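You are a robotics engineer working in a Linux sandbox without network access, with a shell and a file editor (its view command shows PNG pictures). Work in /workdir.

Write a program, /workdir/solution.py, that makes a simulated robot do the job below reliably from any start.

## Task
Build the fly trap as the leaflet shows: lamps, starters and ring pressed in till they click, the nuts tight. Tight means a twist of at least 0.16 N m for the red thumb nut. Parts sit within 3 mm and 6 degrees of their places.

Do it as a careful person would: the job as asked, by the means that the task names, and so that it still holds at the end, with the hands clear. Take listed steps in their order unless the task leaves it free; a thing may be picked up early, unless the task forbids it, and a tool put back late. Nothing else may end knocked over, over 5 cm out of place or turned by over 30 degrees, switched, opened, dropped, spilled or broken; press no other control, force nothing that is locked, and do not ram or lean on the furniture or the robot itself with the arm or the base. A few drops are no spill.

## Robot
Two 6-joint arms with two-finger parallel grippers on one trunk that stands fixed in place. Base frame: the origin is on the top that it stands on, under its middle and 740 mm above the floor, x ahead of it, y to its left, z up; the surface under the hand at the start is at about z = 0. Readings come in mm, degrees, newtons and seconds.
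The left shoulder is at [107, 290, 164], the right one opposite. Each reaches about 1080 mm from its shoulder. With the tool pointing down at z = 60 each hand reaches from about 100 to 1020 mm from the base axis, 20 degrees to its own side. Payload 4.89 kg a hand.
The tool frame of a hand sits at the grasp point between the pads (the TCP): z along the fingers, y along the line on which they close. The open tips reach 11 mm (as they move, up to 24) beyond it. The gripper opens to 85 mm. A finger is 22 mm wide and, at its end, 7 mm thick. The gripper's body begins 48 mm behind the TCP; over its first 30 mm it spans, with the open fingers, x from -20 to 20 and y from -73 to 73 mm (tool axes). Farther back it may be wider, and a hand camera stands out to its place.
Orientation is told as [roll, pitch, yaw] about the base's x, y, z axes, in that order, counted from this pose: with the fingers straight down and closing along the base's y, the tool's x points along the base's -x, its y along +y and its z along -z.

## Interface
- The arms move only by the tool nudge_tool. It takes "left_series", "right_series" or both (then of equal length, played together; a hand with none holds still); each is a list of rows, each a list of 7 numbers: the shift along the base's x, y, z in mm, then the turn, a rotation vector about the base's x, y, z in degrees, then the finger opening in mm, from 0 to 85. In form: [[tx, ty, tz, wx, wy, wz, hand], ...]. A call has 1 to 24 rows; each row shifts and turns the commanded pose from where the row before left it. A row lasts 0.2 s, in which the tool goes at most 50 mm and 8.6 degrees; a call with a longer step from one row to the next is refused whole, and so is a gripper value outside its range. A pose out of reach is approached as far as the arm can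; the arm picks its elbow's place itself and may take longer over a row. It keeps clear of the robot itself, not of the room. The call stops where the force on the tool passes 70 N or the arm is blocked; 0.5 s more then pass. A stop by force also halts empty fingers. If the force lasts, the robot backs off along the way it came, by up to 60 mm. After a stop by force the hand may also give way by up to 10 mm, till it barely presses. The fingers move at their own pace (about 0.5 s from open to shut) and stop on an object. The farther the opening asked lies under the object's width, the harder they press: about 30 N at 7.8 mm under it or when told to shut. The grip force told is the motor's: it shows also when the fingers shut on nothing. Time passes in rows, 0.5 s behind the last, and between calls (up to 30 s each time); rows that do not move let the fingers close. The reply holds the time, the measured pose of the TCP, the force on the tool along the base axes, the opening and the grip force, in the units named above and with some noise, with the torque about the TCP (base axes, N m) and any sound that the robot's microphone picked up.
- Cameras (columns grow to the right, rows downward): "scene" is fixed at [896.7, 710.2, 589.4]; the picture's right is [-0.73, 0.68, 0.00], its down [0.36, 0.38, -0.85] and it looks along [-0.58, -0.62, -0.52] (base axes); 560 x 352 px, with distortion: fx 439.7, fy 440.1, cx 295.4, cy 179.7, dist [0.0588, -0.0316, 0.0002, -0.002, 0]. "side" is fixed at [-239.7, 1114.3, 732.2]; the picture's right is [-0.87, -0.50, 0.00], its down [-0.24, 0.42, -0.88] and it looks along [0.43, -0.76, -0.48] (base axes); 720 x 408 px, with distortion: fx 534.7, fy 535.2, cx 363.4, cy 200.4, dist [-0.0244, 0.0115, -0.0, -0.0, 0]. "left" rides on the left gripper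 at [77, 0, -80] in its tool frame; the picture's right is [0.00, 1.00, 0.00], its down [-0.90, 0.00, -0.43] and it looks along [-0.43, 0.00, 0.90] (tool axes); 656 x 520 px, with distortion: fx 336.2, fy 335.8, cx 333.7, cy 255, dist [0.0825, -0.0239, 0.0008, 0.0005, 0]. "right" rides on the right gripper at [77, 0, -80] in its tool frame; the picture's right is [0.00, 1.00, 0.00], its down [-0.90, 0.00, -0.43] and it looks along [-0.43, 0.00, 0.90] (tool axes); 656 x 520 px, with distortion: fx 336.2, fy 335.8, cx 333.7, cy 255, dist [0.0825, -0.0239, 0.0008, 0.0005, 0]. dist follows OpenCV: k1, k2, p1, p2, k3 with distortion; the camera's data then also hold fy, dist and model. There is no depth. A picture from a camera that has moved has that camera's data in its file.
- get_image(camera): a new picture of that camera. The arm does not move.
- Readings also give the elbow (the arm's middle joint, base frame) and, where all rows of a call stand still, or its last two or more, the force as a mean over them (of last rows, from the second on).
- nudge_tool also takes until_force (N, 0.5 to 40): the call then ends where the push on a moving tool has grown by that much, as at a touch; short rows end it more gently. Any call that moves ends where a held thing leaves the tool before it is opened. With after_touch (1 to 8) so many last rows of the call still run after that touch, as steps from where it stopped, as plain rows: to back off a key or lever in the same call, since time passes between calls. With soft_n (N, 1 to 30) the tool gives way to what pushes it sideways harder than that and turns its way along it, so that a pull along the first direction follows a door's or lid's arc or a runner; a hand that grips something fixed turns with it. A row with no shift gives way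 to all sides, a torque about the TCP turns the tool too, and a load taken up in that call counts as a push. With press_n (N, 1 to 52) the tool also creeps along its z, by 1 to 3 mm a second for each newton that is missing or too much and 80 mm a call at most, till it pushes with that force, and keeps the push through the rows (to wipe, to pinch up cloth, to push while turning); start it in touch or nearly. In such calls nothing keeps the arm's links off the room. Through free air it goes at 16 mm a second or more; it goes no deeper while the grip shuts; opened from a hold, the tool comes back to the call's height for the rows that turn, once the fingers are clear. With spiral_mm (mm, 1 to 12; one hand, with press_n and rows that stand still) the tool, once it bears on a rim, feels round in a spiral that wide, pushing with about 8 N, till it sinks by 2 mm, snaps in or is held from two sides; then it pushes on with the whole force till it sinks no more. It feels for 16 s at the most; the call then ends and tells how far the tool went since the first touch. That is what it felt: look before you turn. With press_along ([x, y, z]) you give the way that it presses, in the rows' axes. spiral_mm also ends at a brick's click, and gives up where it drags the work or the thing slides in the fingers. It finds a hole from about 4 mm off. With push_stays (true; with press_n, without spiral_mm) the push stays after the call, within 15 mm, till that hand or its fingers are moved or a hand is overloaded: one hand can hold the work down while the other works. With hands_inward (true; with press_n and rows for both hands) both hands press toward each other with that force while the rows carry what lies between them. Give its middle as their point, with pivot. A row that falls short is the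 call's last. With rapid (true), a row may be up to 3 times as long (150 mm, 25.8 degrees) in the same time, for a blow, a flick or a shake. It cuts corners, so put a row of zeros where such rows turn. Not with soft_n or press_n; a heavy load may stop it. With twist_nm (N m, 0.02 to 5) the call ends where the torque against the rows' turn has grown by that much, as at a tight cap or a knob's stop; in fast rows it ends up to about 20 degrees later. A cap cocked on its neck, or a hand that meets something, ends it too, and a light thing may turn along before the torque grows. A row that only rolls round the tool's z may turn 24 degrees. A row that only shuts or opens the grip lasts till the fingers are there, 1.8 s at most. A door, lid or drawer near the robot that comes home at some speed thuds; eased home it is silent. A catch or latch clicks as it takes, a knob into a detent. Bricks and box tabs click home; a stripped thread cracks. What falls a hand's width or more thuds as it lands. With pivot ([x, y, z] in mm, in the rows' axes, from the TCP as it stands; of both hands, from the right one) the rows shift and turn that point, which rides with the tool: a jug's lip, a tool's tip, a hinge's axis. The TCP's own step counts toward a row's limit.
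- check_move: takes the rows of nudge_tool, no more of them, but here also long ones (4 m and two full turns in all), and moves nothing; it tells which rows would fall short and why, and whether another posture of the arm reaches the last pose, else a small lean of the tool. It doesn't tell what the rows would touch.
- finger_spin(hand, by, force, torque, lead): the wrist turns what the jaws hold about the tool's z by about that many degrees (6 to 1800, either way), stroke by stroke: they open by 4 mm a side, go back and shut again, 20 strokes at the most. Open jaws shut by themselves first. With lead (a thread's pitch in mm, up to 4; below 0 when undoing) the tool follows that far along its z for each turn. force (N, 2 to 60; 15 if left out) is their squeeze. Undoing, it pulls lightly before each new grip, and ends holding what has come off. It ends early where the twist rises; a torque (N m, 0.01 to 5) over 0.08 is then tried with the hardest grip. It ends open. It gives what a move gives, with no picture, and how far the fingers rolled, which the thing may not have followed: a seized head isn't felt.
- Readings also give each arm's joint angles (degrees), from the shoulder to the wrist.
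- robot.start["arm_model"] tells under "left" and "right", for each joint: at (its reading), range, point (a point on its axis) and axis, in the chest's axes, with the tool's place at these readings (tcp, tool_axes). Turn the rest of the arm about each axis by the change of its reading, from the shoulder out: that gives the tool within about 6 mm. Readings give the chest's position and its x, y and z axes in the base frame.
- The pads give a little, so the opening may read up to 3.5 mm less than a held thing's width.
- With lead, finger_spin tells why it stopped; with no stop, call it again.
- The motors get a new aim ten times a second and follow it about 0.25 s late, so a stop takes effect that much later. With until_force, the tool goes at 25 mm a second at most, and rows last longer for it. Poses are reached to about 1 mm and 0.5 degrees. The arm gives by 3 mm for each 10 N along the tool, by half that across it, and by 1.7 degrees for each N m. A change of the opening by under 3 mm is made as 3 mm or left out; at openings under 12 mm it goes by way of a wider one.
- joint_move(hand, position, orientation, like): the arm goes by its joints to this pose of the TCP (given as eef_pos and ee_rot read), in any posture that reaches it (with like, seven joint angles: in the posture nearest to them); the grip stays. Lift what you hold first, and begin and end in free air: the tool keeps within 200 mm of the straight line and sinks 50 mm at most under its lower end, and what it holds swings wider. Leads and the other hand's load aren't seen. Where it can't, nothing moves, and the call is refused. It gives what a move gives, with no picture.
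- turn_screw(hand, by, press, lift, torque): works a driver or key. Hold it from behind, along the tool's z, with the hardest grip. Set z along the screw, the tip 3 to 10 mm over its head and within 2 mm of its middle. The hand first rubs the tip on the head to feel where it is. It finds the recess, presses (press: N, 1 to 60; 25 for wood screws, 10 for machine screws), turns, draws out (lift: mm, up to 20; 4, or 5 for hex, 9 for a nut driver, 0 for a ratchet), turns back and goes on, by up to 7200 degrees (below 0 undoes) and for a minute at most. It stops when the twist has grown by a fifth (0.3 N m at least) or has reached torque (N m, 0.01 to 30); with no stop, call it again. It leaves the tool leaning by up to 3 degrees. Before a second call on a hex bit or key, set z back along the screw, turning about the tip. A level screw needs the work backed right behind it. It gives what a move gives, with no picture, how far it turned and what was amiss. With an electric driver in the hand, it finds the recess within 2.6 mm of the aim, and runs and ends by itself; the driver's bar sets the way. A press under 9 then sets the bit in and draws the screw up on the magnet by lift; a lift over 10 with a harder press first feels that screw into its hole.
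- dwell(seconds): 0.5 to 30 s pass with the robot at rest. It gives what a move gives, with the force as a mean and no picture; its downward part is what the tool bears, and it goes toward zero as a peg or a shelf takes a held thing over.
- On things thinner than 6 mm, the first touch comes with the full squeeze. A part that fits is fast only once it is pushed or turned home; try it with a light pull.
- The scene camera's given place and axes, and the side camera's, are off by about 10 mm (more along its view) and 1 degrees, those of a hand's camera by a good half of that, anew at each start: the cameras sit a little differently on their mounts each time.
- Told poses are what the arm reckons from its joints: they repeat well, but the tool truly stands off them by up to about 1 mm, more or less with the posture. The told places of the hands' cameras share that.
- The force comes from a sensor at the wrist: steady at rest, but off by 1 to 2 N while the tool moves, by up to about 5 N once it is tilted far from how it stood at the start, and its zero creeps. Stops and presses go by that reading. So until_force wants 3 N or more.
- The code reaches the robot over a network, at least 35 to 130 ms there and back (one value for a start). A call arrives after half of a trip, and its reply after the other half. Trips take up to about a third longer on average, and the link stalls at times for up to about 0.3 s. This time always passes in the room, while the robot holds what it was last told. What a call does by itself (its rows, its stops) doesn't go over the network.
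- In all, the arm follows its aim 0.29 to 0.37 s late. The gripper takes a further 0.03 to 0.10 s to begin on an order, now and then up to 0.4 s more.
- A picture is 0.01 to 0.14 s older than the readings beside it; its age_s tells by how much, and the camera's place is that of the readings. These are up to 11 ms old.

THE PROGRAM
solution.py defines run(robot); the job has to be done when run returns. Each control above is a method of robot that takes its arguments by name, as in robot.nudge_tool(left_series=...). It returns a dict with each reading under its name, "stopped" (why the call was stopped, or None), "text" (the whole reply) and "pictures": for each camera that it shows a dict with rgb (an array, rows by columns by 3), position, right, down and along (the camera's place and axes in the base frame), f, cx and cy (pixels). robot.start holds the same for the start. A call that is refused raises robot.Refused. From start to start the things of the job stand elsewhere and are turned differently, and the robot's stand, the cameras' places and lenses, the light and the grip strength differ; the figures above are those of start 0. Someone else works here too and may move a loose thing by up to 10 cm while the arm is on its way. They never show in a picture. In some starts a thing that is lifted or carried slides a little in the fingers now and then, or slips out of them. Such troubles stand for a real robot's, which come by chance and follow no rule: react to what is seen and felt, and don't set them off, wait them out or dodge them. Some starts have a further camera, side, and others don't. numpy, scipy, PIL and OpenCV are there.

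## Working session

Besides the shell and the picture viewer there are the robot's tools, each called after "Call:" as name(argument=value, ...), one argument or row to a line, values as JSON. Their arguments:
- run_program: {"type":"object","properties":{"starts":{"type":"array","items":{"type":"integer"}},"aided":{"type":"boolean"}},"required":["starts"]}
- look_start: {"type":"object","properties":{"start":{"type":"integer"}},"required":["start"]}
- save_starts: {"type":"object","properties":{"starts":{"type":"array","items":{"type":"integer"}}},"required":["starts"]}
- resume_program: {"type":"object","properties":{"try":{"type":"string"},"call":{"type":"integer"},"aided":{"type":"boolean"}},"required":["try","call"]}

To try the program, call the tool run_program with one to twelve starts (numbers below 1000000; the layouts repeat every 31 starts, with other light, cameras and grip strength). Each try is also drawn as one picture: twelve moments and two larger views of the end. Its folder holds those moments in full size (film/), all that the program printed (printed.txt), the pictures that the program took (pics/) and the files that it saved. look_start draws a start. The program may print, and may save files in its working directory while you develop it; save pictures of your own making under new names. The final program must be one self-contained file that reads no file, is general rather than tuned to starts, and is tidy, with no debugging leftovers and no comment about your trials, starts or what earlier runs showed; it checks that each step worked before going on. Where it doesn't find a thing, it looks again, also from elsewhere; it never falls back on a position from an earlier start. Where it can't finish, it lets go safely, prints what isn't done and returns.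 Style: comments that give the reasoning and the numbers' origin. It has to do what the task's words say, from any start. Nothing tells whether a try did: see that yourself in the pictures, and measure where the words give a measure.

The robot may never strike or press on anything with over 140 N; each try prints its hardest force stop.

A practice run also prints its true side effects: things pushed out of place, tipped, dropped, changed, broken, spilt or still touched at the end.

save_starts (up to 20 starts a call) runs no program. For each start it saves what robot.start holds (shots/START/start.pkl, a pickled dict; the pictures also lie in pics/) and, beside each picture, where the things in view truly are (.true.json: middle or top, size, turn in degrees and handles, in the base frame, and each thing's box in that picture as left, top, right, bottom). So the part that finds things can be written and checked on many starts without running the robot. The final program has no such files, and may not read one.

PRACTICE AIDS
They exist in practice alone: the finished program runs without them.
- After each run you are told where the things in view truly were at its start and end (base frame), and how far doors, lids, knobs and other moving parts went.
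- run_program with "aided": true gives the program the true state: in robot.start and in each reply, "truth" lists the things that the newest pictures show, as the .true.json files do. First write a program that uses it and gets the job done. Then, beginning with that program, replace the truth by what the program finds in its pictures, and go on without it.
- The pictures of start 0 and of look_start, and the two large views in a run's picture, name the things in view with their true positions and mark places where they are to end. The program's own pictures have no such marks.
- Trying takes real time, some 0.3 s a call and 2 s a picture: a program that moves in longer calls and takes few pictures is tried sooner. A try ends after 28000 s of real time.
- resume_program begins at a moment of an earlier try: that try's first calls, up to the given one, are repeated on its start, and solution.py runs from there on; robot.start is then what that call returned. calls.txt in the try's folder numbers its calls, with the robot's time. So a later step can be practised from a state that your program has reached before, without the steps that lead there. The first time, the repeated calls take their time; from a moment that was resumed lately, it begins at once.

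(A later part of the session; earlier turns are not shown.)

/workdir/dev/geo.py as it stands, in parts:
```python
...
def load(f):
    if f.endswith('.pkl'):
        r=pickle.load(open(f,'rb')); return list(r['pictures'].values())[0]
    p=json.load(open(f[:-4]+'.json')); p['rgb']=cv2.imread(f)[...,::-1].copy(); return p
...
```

```bash
cd /workdir; ls start0/pics shots/1 shots/1/pics runs/005_start0 runs/004_start0; cat tmp/summ.py; cat solution.py; python tmp/summ.py 0 1 2 3
```

```text
runs/004_start0:
base_front.pkl
base_front.png
base_obl.pkl
base_obl.png
base_obl2.pkl
base_obl2.png
base_top.pkl
base_top.png
base_top2.pkl
base_top2.png
calls.txt
film
film.png
lamp.pkl
lamp.png
lamp2.pkl
lamp2.png
nut.pkl
nut.png
nuts.pkl
nuts.png
pics
posts.pkl
posts.png
posts2.pkl
posts2.png
printed.txt
rack.pkl
rack.png
rack2.pkl
rack2.png
rack3.pkl
rack3.png
ring.pkl
ring.png
ring2.pkl
ring2.png
roof.pkl
roof.png
roof2.pkl
roof2.png
solution.py
starter.pkl
starter.png
starter2.pkl
starter2.png
tray.pkl
tray.png
tray2.pkl
tray2.png

runs/005_start0:
calls.txt
f_0.pkl
f_0.png
f_20.pkl
f_20.png
f_40.pkl
f_40.png
f_60.pkl
f_60.png
f_85.pkl
f_85.png
film
film.png
g_0.pkl
g_0.png
g_20.pkl
g_20.png
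g_40.pkl
g_40.png
g_60.pkl
g_60.png
g_85.pkl
g_85.png
g_side.pkl
g_side.png
pics
pole1.pkl
pole1.png
pole2.pkl
pole2.png
pole3.pkl
pole3.png
printed.txt
room1.pkl
room1.png
room2.pkl
room2.png
room3.pkl
room3.png
solution.py

shots/1:
pics
start.pkl

shots/1/pics:
000_left.json
000_left.png
000_left.true.json
000_right.json
000_right.png
000_right.true.json
000_scene.json
000_scene.png
000_scene.true.json
000_side.json
000_side.png
000_side.true.json

start0/pics:
000_left.json
000_left.png
000_right.json
000_right.png
000_scene.json
000_scene.png
000_side.json
000_side.png
import json,glob,pickle,sys
for i in map(int,sys.argv[1:]):
    d=pickle.load(open(f'shots/{i}/start.pkl','rb'))
    T={}
    for f in glob.glob(f'shots/{i}/pics/*.true.json'):
        for t in json.load(open(f))['things']:
            T[(t['name'],tuple(t['centre']))]=t
    print('==',i,list(d['pictures']),d['left_eef_pos'],d['left_ee_rot'],d['right_eef_pos'],d['right_ee_rot'],d['chest position'], d['pictures']['scene']['position'])
    print('   '+' | '.join(f"{k[0].split()[-1] if 'grille' not in k[0] else k[0][0]+'G'} {int(k[1][0])},{int(k[1][1])},{int(k[1][2])} y{int(t['yaw'])}"+(f" t{t['tilt']}" if t['tilt'] not in(0,90,93) else '') for k,t in sorted(T.items())))
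import numpy as np, cv2, math, pickle
from scipy.spatial.transform import Rotation as Rot
R0 = np.diag([-1., 1., -1.])
def rpy(r, p, y): return Rot.from_euler('xyz', [r, p, y], degrees=True).as_matrix() @ R0
class Bot:
    def __init__(s, robot):
        s.r = robot; s.last = robot.start; s.open = {h: robot.start[h+'_opening'] for h in ('left','right')}
        for h in s.open: s.open[h]=min(85,s.open[h])
        s.n=0
    def pose(s, h):
        return np.array(s.last[h+'_eef_pos'], float), rpy(*s.last[h+'_ee_rot'])
    def rows(s, h, p, R, g=None, step=45, rs=8):
        p0, Ra = s.pose(h)
        d = np.array(p, float)-p0
        w = Rot.from_matrix(R@Ra.T).as_rotvec(degrees=True)
        n = max(1, math.ceil(np.linalg.norm(d)/step), math.ceil(np.linalg.norm(w)/rs))
        if g is not None: s.open[h]=g
        return [list(d/n)+list(w/n)+[s.open[h]] for _ in range(n)]
    def nudge(s, h, rows, **kw):
        while rows:
            s.last = s.r.nudge_tool(**{h+'_series': [[float(v) for v in r] for r in rows[:24]]}, **kw); rows = rows[24:]
            if s.last['stopped']: print('STOP', s.last['stopped']); break
        return s.last
    def go(s, h, p, R, g=None, step=45, rs=8, **kw):
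        return s.nudge(h, s.rows(h, p, R, g, step, rs), **kw)
    def look(s, h, name):
        r = s.r.get_image(camera=h); pic = r['pictures'][h]
        cv2.imwrite(f'{name}.png', pic['rgb'][..., ::-1])
        pickle.dump({**s.last,**r}, open(f'{name}.pkl','wb'))
        return pic
    def cam_at(s, h, target, dist, pitch, yaw):
        R = rpy(0, pitch, yaw)
        al = R@np.array([-0.43,0,0.903]); c = np.array(target)-al*dist
        return c - R@np.array([77,0,-80.]), R
def run(robot):
    b = Bot(robot)
    def view(h,name,t,d,pitch=25,yaw=0,g=85):
        p,R=b.cam_at(h,t,d,pitch,yaw)
        b.nudge(h,b.rows(h,p,R,g)+[[0,0,0,0,0,0,g]]*2)
        b.look(h,name)
    for h,s in (('right',1),('left',-1)):
        o='left' if h=='right' else 'right'
        if h=='left':
            b.go(o,[376,0,330],rpy(0,0,0)); b.go(o,[376,-400,330],rpy(0,0,0))
            b.go(h,[376,0,330],rpy(0,0,0))
        for k,(d,pi,ya,g) in enumerate([(280,25,0,85),(290,0,0,60),(290,-15,0,85),(290,0,60,40),(280,25,90,85),(290,0,120,85),(290,5,170,20),(290,5,80,85),(380,10,0,0),(290,0,-60,85),(290,15,-110,85),(290,10,-20,85)]):
            view(h,f'{h}{k:02d}',[376,0,45],d,pi,ya*s,g)
== 0 ['scene', 'right', 'left', 'side'] [446.4, 416.3, 301.0] [0.0, 0.0, 0.0] [474.6, 17.1, 259.6] [0.0, -0.1, 0.0] [0.1, 0.0, 164.0] [896.7 710.2 589.4]
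   lamp 382,473,8 y118 | lamp 607,285,8 y-172 | roof 438,-331,12 y-97 | post 336,255,72 y-96 | post 340,291,72 y-96 | post 343,327,72 y-96 | post 347,362,72 y-96 | starter 241,363,11 y-93 | starter 535,24,11 y163 | nG 411,219,59 y-90 | nG 411,341,59 y-90 | tray 183,-118,10 y-110 | nut 229,-443,8 y-57 | wG 483,280,59 y-90 | wG 519,280,59 y-90 | card 447,280,59 y-90
== 1 ['scene', 'right', 'left', 'side'] [549.0, 404.2, 297.0] [0.0, 0.0, 0.0] [618.4, -138.1, 282.1] [0.0, 0.0, 0.0] [0.1, 0.1, 164.1] [165.7 828.3 498.3]
   lamp 232,153,8 y10 | lamp 521,9,8 y-64 | roof 449,-337,12 y-94 | post 332,206,72 y-92 | post 333,242,72 y-92 | post 335,278,72 y-92 | post 336,314,72 y-92 | starter 127,305,11 y23 | starter 665,101,11 y-82 | nG 404,176,59 y-90 | nG 405,298,59 y-90 | tray 207,-54,10 y8 | nut 203,-248,8 y140 | wG 477,237,59 y-90 | wG 513,237,59 y-90 | card 441,237,59 y-90
== 2 ['scene', 'right', 'left', 'side'] [310.5, 783.0, 315.0] [0.0, 0.0, 0.0] [385.1, 48.2, 350.8] [0.0, 0.0, -0.1] [0.1, -0.0, 164.1] [-90.1  14.4 831.9]
   lamp 479,551,8 y115 | lamp 611,130,8 y24 | roof 425,-267,12 y-90 | post 332,368,72 y-90 | post 332,404,72 y-90 | post 332,440,72 y-90 | post 332,476,72 y-90 | starter 237,245,11 y-168 | starter 307,573,11 y-154 | nG 393,314,59 y-92 | nG 396,436,59 y-92 | tray 177,-25,10 y-89 | nut 422,-411,8 y178 | wG 467,373,59 y-92 | wG 503,372,59 y-92 | card 431,374,59 y-92
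== 3 ['scene', 'right', 'left', 'side'] [628.7, 392.0, 353.8] [0.0, 0.0, 0.0] [549.1, -114.5, 283.6] [0.1, -0.1, 0.0] [-0.0, 0.0, 164.1] [-92.3  -4.2 828.9]
   lamp 137,261,8 y119 | lamp 145,-57,8 y-87 | roof 465,-325,12 y-90 | post 351,243,72 y-94 | post 353,279,72 y-94 | post 355,315,72 y-94 | post 358,351,72 y-94 | starter 251,85,11 y-21 | starter 515,54,11 y58 | nG 419,173,59 y-91 | nG 421,295,59 y-91 | tray 124,-250,10 y-30 | nut 223,-316,8 y148 | wG 492,232,59 y-91 | wG 528,232,59 y-91 | card 456,233,59 y-91
```

View /workdir/start0/pics/000_scene.png

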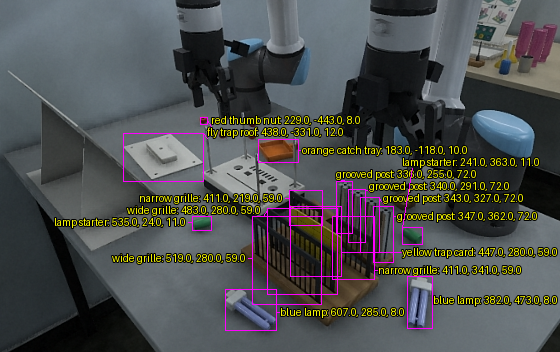

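View /workdir/start0/pics/000_side.png

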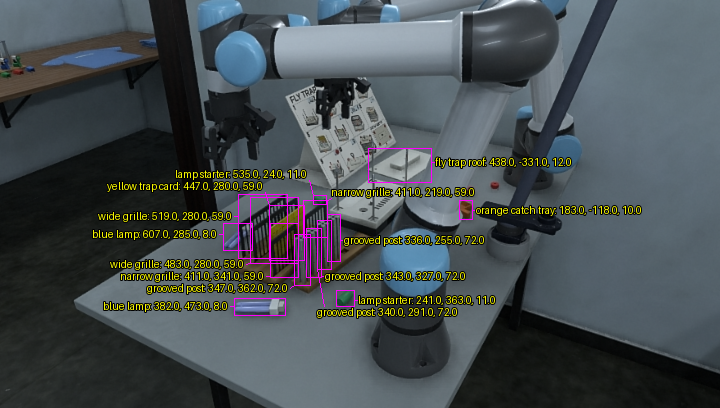

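```bash
cd /workdir; ls runs/002_start0 runs/003_start0; cat dev/mont.py; cd runs/004_start0; python ../../dev/mont.py /workdir/tmp/a.png 3 base_front.png base_obl.png base_top.png lamp.png ring.png posts.png
```

```text
runs/002_start0:
L0.pkl
L0.png
calls.txt
film
film.png
pics
printed.txt
solution.py

runs/003_start0:
L00.pkl
L00.png
L01.pkl
L01.png
L02.pkl
L02.png
L03.pkl
L03.png
L04.pkl
L04.png
L05.pkl
L05.png
L06.pkl
L06.png
L07.pkl
L07.png
L08.pkl
L08.png
L09.pkl
L09.png
L10.pkl
L10.png
L11.pkl
L11.png
calls.txt
film
film.png
pics
printed.txt
solution.py
import sys
from PIL import Image, ImageDraw
out=sys.argv[1]; cols=int(sys.argv[2]); fs=sys.argv[3:]
ims=[Image.open(f).convert('RGB') for f in fs]
w=max(i.size[0] for i in ims); h=max(i.size[1] for i in ims)
M=Image.new('RGB',(w*cols,h*((len(ims)+cols-1)//cols)))
for k,(im,f) in enumerate(zip(ims,fs)):
    ImageDraw.Draw(im).text((3,3),f.split('/')[-1],fill=(255,255,0)); M.paste(im,((k%cols)*w,(k//cols)*h))
M.save(out)
```

View /workdir/tmp/a.png

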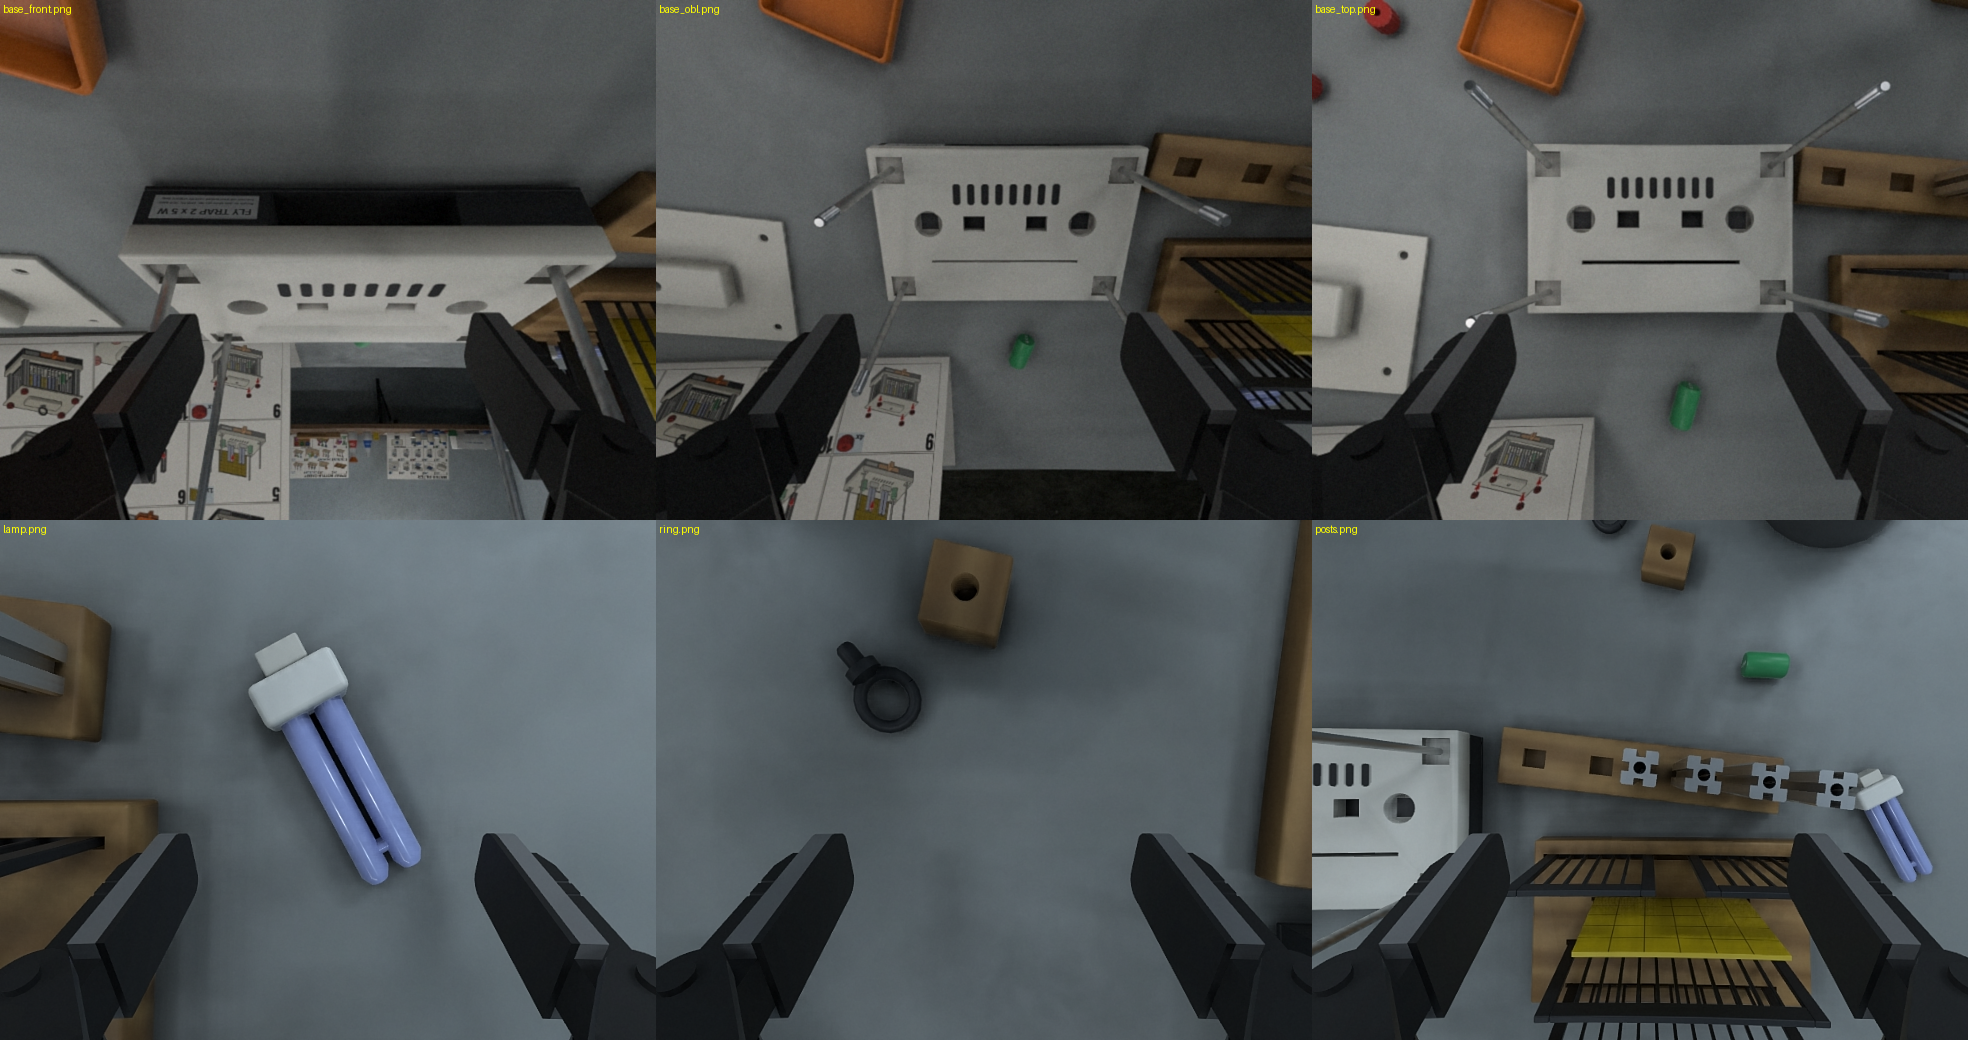

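```bash
cd /workdir/runs/003_start0; python ../../dev/mont.py /workdir/tmp/a.png 3 L0[0-5].png; python ../../dev/mont.py /workdir/tmp/b.png 3 L0[6-9].png L1*.png
```

```text
(no output)
```

View /workdir/tmp/a.png

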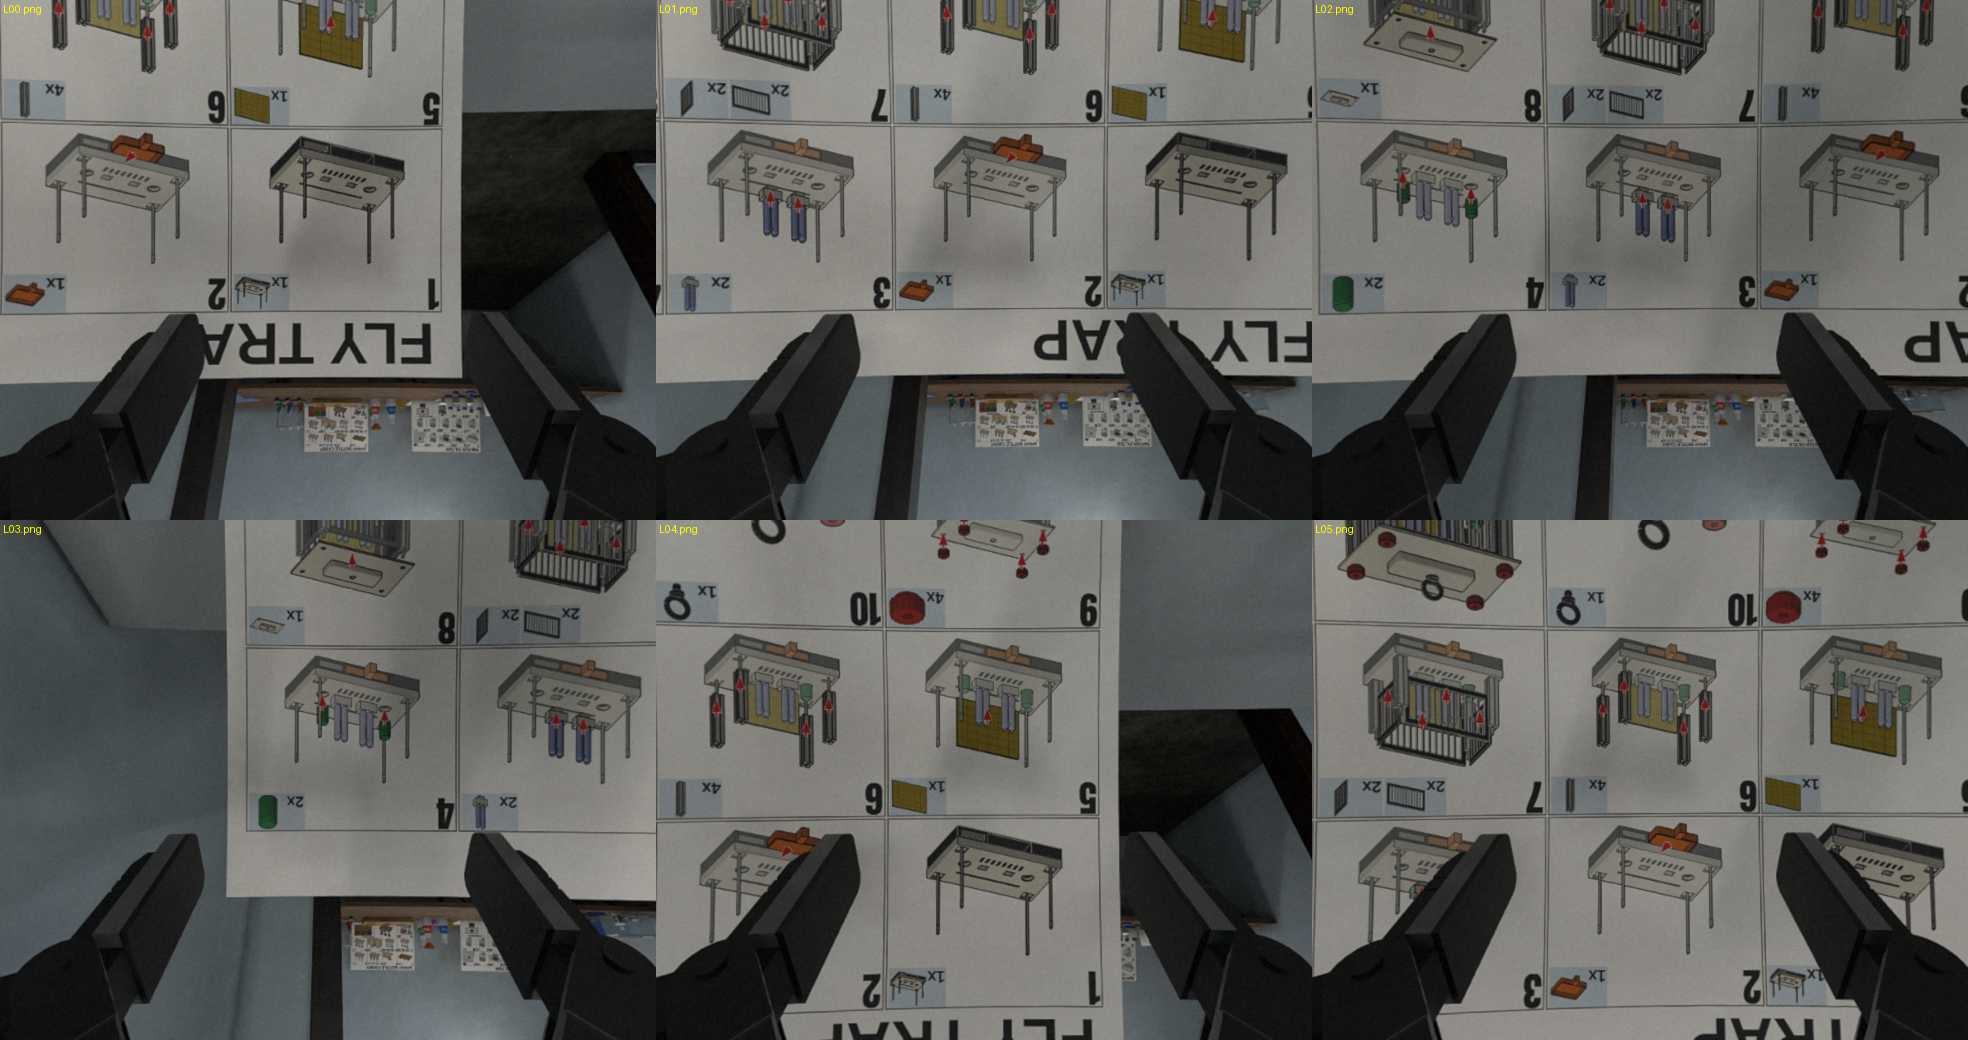

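View /workdir/tmp/b.png

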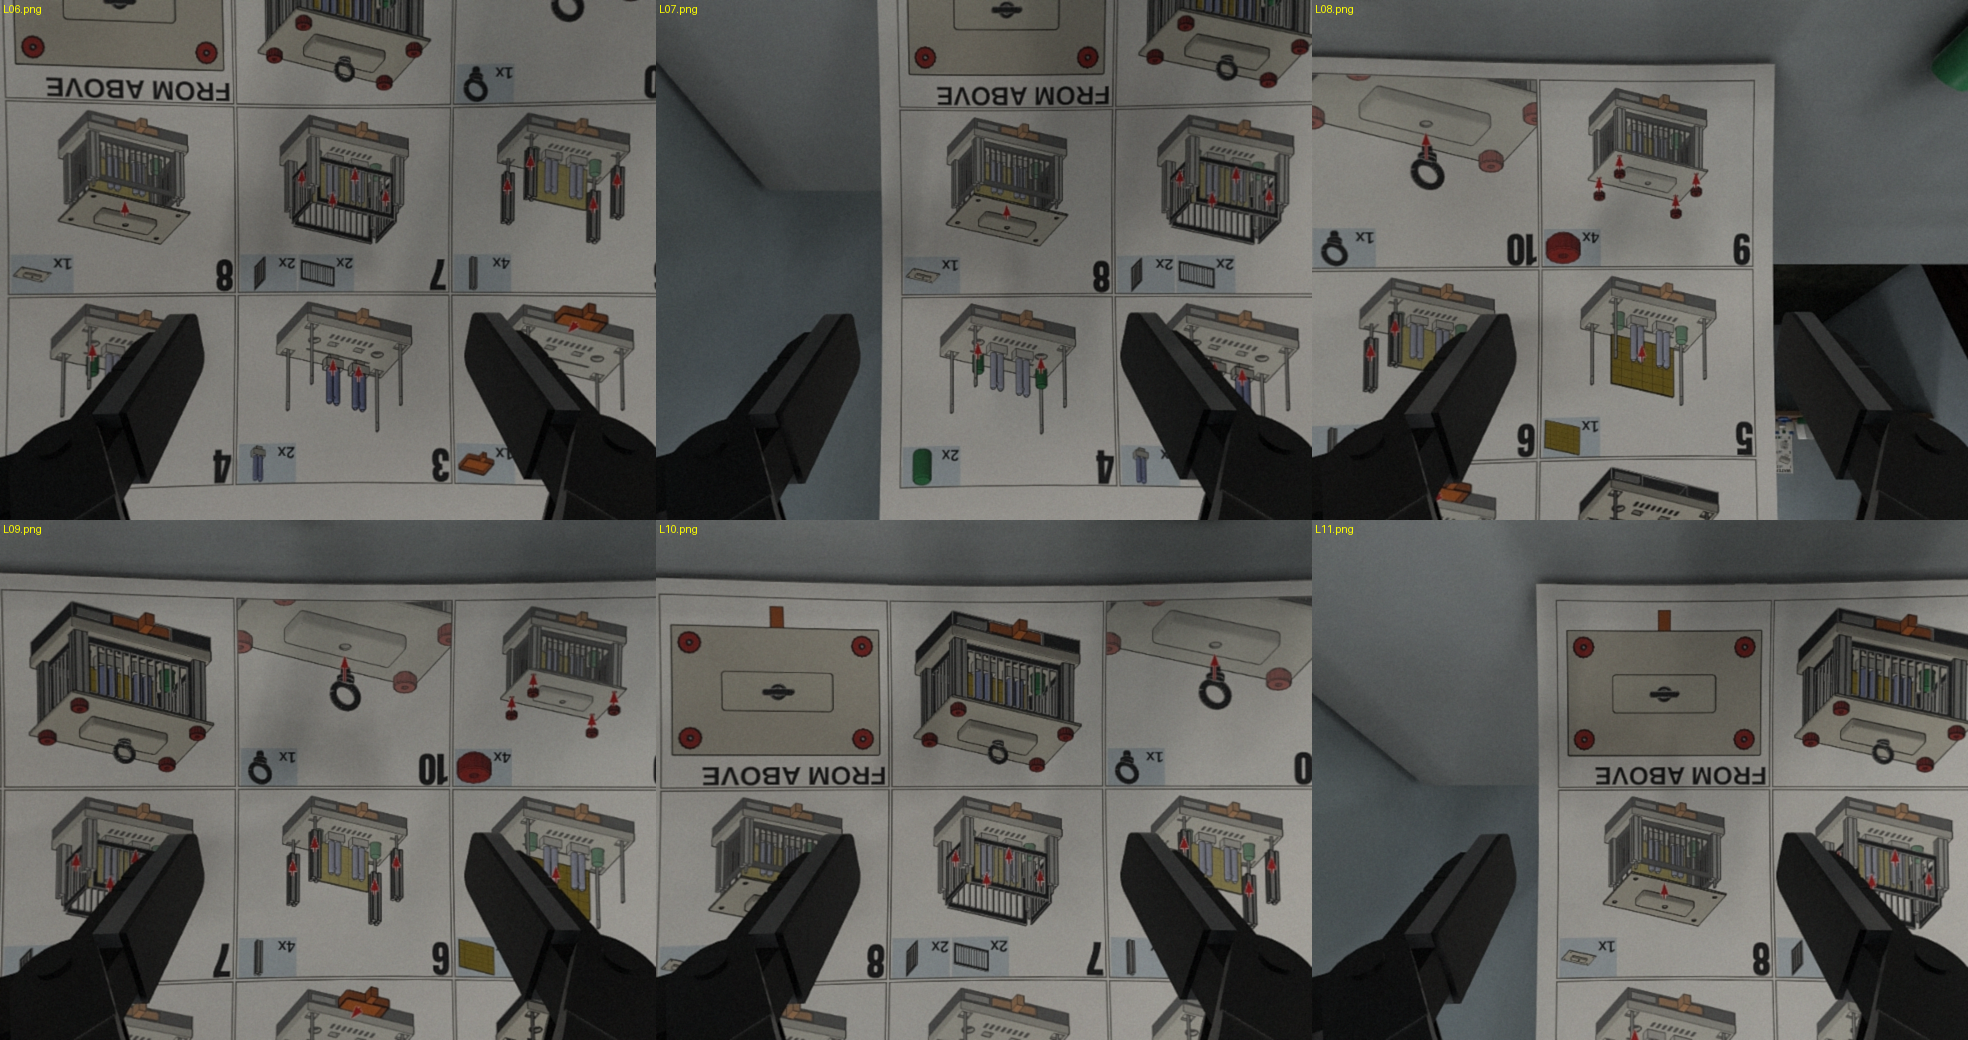

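```bash
cd /workdir; cat runs/006_start0/calls.txt | head -8; python - <<'E'
import pickle
d=pickle.load(open('shots/1/start.pkl','rb'))
print(d.keys()); print(d['pictures']['left'].keys()); 
for s in ('left','right'):
    print([ (j.get('range')) for j in d['arm_model'][s]['joints']] if 'joints' in d['arm_model'][s] else d['arm_model'][s])
r=pickle.load(open('runs/006_start0/left01.pkl','rb')); print({k:v for k,v in r.items() if k!='pictures'})
E
cat dev/m3.py; cat shots/1/pics/000_scene.true.json | head -c 900
```

```text
1 1.9 s nudge_tool
2 2.0 s get_image
3 4.0 s nudge_tool
4 4.1 s get_image
5 5.6 s nudge_tool
6 5.7 s get_image
7 8.5 s nudge_tool
8 8.6 s get_image
dict_keys(['stopped', 'text', 'time', 'left_eef_pos', 'left_ee_rot', 'left_ft_force', 'left_wrist_torque', 'left_opening', 'left_gripper_force', 'left_joint angles', 'left_elbow', 'right_eef_pos', 'right_ee_rot', 'right_ft_force', 'right_wrist_torque', 'right_opening', 'right_gripper_force', 'right_joint angles', 'right_elbow', 'chest position', 'chest axes', 'pictures', 'arm_model'])
dict_keys(['position', 'right', 'down', 'along', 'f', 'cx', 'cy', 'fy', 'dist', 'model', 'age_s', 'rgb'])
{'at': [-14.07, -2.5, 0.0, 99.75, 97.3, 89.99, -14.1], 'range': [[-170.0, 170.0], [-95.0, 112.0], [0.0, 0.0], [2.0, 164.0], [-66.0, 273.0], [-170.0, 170.0], [-175.0, 175.0]], 'point': [[60.0, 420.0, 0.0], [93.5, 286.1, 0.0], [93.5, 286.1, 0.0], [43.7, 408.7, 424.6], [420.9, 503.2, 375.1], [451.8, 380.0, 375.1], [548.9, 404.3, 275.2]], 'axis': [[0.0, 0.0, -1.0], [-0.243, 0.97, 0.0], [0.0, 0.0, 0.0], [-0.243, 0.97, 0.0], [0.243, -0.97, 0.0], [0.97, 0.243, 0.0008], [-0.0008, -0.0001, 1.0]], 'slides': [False, False, False, False, False, False, False], 'tcp': [549.0, 404.4, 133.2], 'tool_axes': [[-1.0, 0.0006, -0.0008], [0.0006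, 1.0, 0.0001], [0.0008, 0.0001, -1.0]]}
{'at': [14.41, 16.66, 0.0, 80.23, 96.89, 89.95, 14.4], 'range': [[-170.0, 170.0], [-95.0, 112.0], [0.0, 0.0], [2.0, 164.0], [-66.0, 273.0], [-170.0, 170.0], [-175.0, 175.0]], 'point': [[60.0, -420.0, 0.0], [25.7, -286.3, 0.0], [25.7, -286.3, 0.0], [176.3, -382.9, 407.2], [553.2, -286.1, 360.2], [521.6, -163.1, 360.2], [618.5, -138.1, 260.2]], 'axis': [[0.0, 0.0, 1.0], [-0.2488, 0.9686, 0.0], [0.0, 0.0, 0.0], [-0.2488, 0.9686, 0.0], [0.2488, -0.9686, 0.0], [-0.9686, -0.2488, -0.0001], [-0.0001, 0.0008, -1.0]], 'slides': [False, False, False, False, False, False, False], 'tcp': [618.4, -138.0, 118.1], 'tool_axes': [[-1.0, -0.0001, 0.0001], [-0.0001, 1.0, 0.0008], [-0.0001, 0.0008, -1.0]]}
{'stopped': None, 'text': 'taken', 'time': 42.5, 'left_eef_pos': [328.6, -0.3, 226.6], 'left_ee_rot': [-0.5, 0.4, 0.0], 'left_ft_force': [-0.6, 0.0, 0.2], 'left_mean force': [-0.34, 0.02, 0.22], 'left_wrist_torque': [0.0, -0.09, 0.02], 'left_opening': 60.5, 'left_gripper_force': 0.1, 'left_joint angles': [41.5, 0.9, 0.0, 107.0, 107.9, 89.4, 41.5], 'left_elbow': [59.8, 410.0, 589.1], 'right_eef_pos': [376.9, -399.7, 329.9], 'right_ee_rot': [-0.1, 0.1, -0.1], 'right_ft_force': [0.5, 0.3, -0.3], 'right_mean force': [0.48, 0.19, -0.41], 'right_wrist_torque': [-0.06, 0.08, 0.01], 'right_opening': 84.8, 'right_gripper_force': 0.0, 'right_joint angles': [-21.2, -28.4, 0.0, 113.4, 85.0, 90.1, -21.1], 'right_elbow': [-126.2, -339.9, 538.2], "left joints allow a turn about the tool's z of": [210.0, -130.0], 'chest position': [0.1, 0.0, 164.0], 'chest axes': [[1.0, 0.0, 0.0], [0.0, 1.0, 0.0], [0.0, 0.0, 1.0]], 'taken': ''}
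exec(open('/workdir/dev/dv.py').read())
from scipy.optimize import least_squares
out=pickle.load(open('tmp/pnp.pkl','rb')); B=shift(375.5,-0.5,0)@turn(z=0.19)
MOUNT=shift(77,0,-80)@turn(y=-25.5)@turn(z=90)
for key,L in out.items():
    for mode in ('cam','tool','mix'):
        def f(x):
            r=[]
            for told,tool,(c,sh) in L:
                E=told if mode=='cam' else tool@MOUNT if mode=='tool' else frame(tool[:3,3],told[:3,:3]@MOUNT[:3,:3].T)@MOUNT
                d=inv(B@displaced([x[6],x[7],x[9],0,0,x[8]]))@E@displaced(x[:6])@c
                r.append(np.r_[apply(d,[0,0,45])-[0,0,45],Rotation.from_matrix(d[:3,:3]).as_rotvec(degrees=True)*[.5,.5,4]])
            return np.ravel(r)
        s=least_squares(f,np.zeros(10)); r=s.fun.reshape(-1,6)
        print(key,mode,s.x,'rms',r.std(0)/[1,1,1,.5,.5,4],round(min(c[2][1] for c in L),2))
    print('    ',np.array([ (told@inv(MOUNT))[:3,3]-tool[:3,3] for told,tool,c in L[::2]]).round(1).tolist())
{"time_s": 0.0, "things": [{"name": "wide grille", "centre": [477.0, 237.0, 59.0], "size": [172.0, 4.0, 106.0], "yaw": -90.0, "tilt": 0, "foot_top_z": [6.0, 112.0], "box": [219, 176, 259, 254]}, {"name": "narrow grille", "centre": [405.0, 298.0, 59.0], "size": [92.0, 4.0, 106.0], "yaw": -90.0, "tilt": 0, "foot_top_z": [6.0, 112.0], "box": [249, 203, 272, 269]}, {"name": "wide grille", "centre": [513.0, 237.0, 59.0], "size": [172.0, 4.0, 106.0], "yaw": -90.0, "tilt": 0, "foot_top_z": [6.0, 112.0], "box": [202, 173, 246, 251]}, {"name": "narrow grille", "centre": [404.0, 176.0, 59.0], "size": [92.0, 4.0, 106.0], "yaw": -90.0, "tilt": 0, "foot_top_z": [6.0, 112.0], "box": [275, 176, 291, 234]}, {"name": "yellow trap card", "centre": [441.0, 237.0, 59.0], "size": [130.0, 3.0, 105.0], "yaw": -90.0, "tilt": 0, "foot_top_z":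 [6.0, 111.0], "box": [242, 182, 270, 251]}, {"name": "grooved post", "
```

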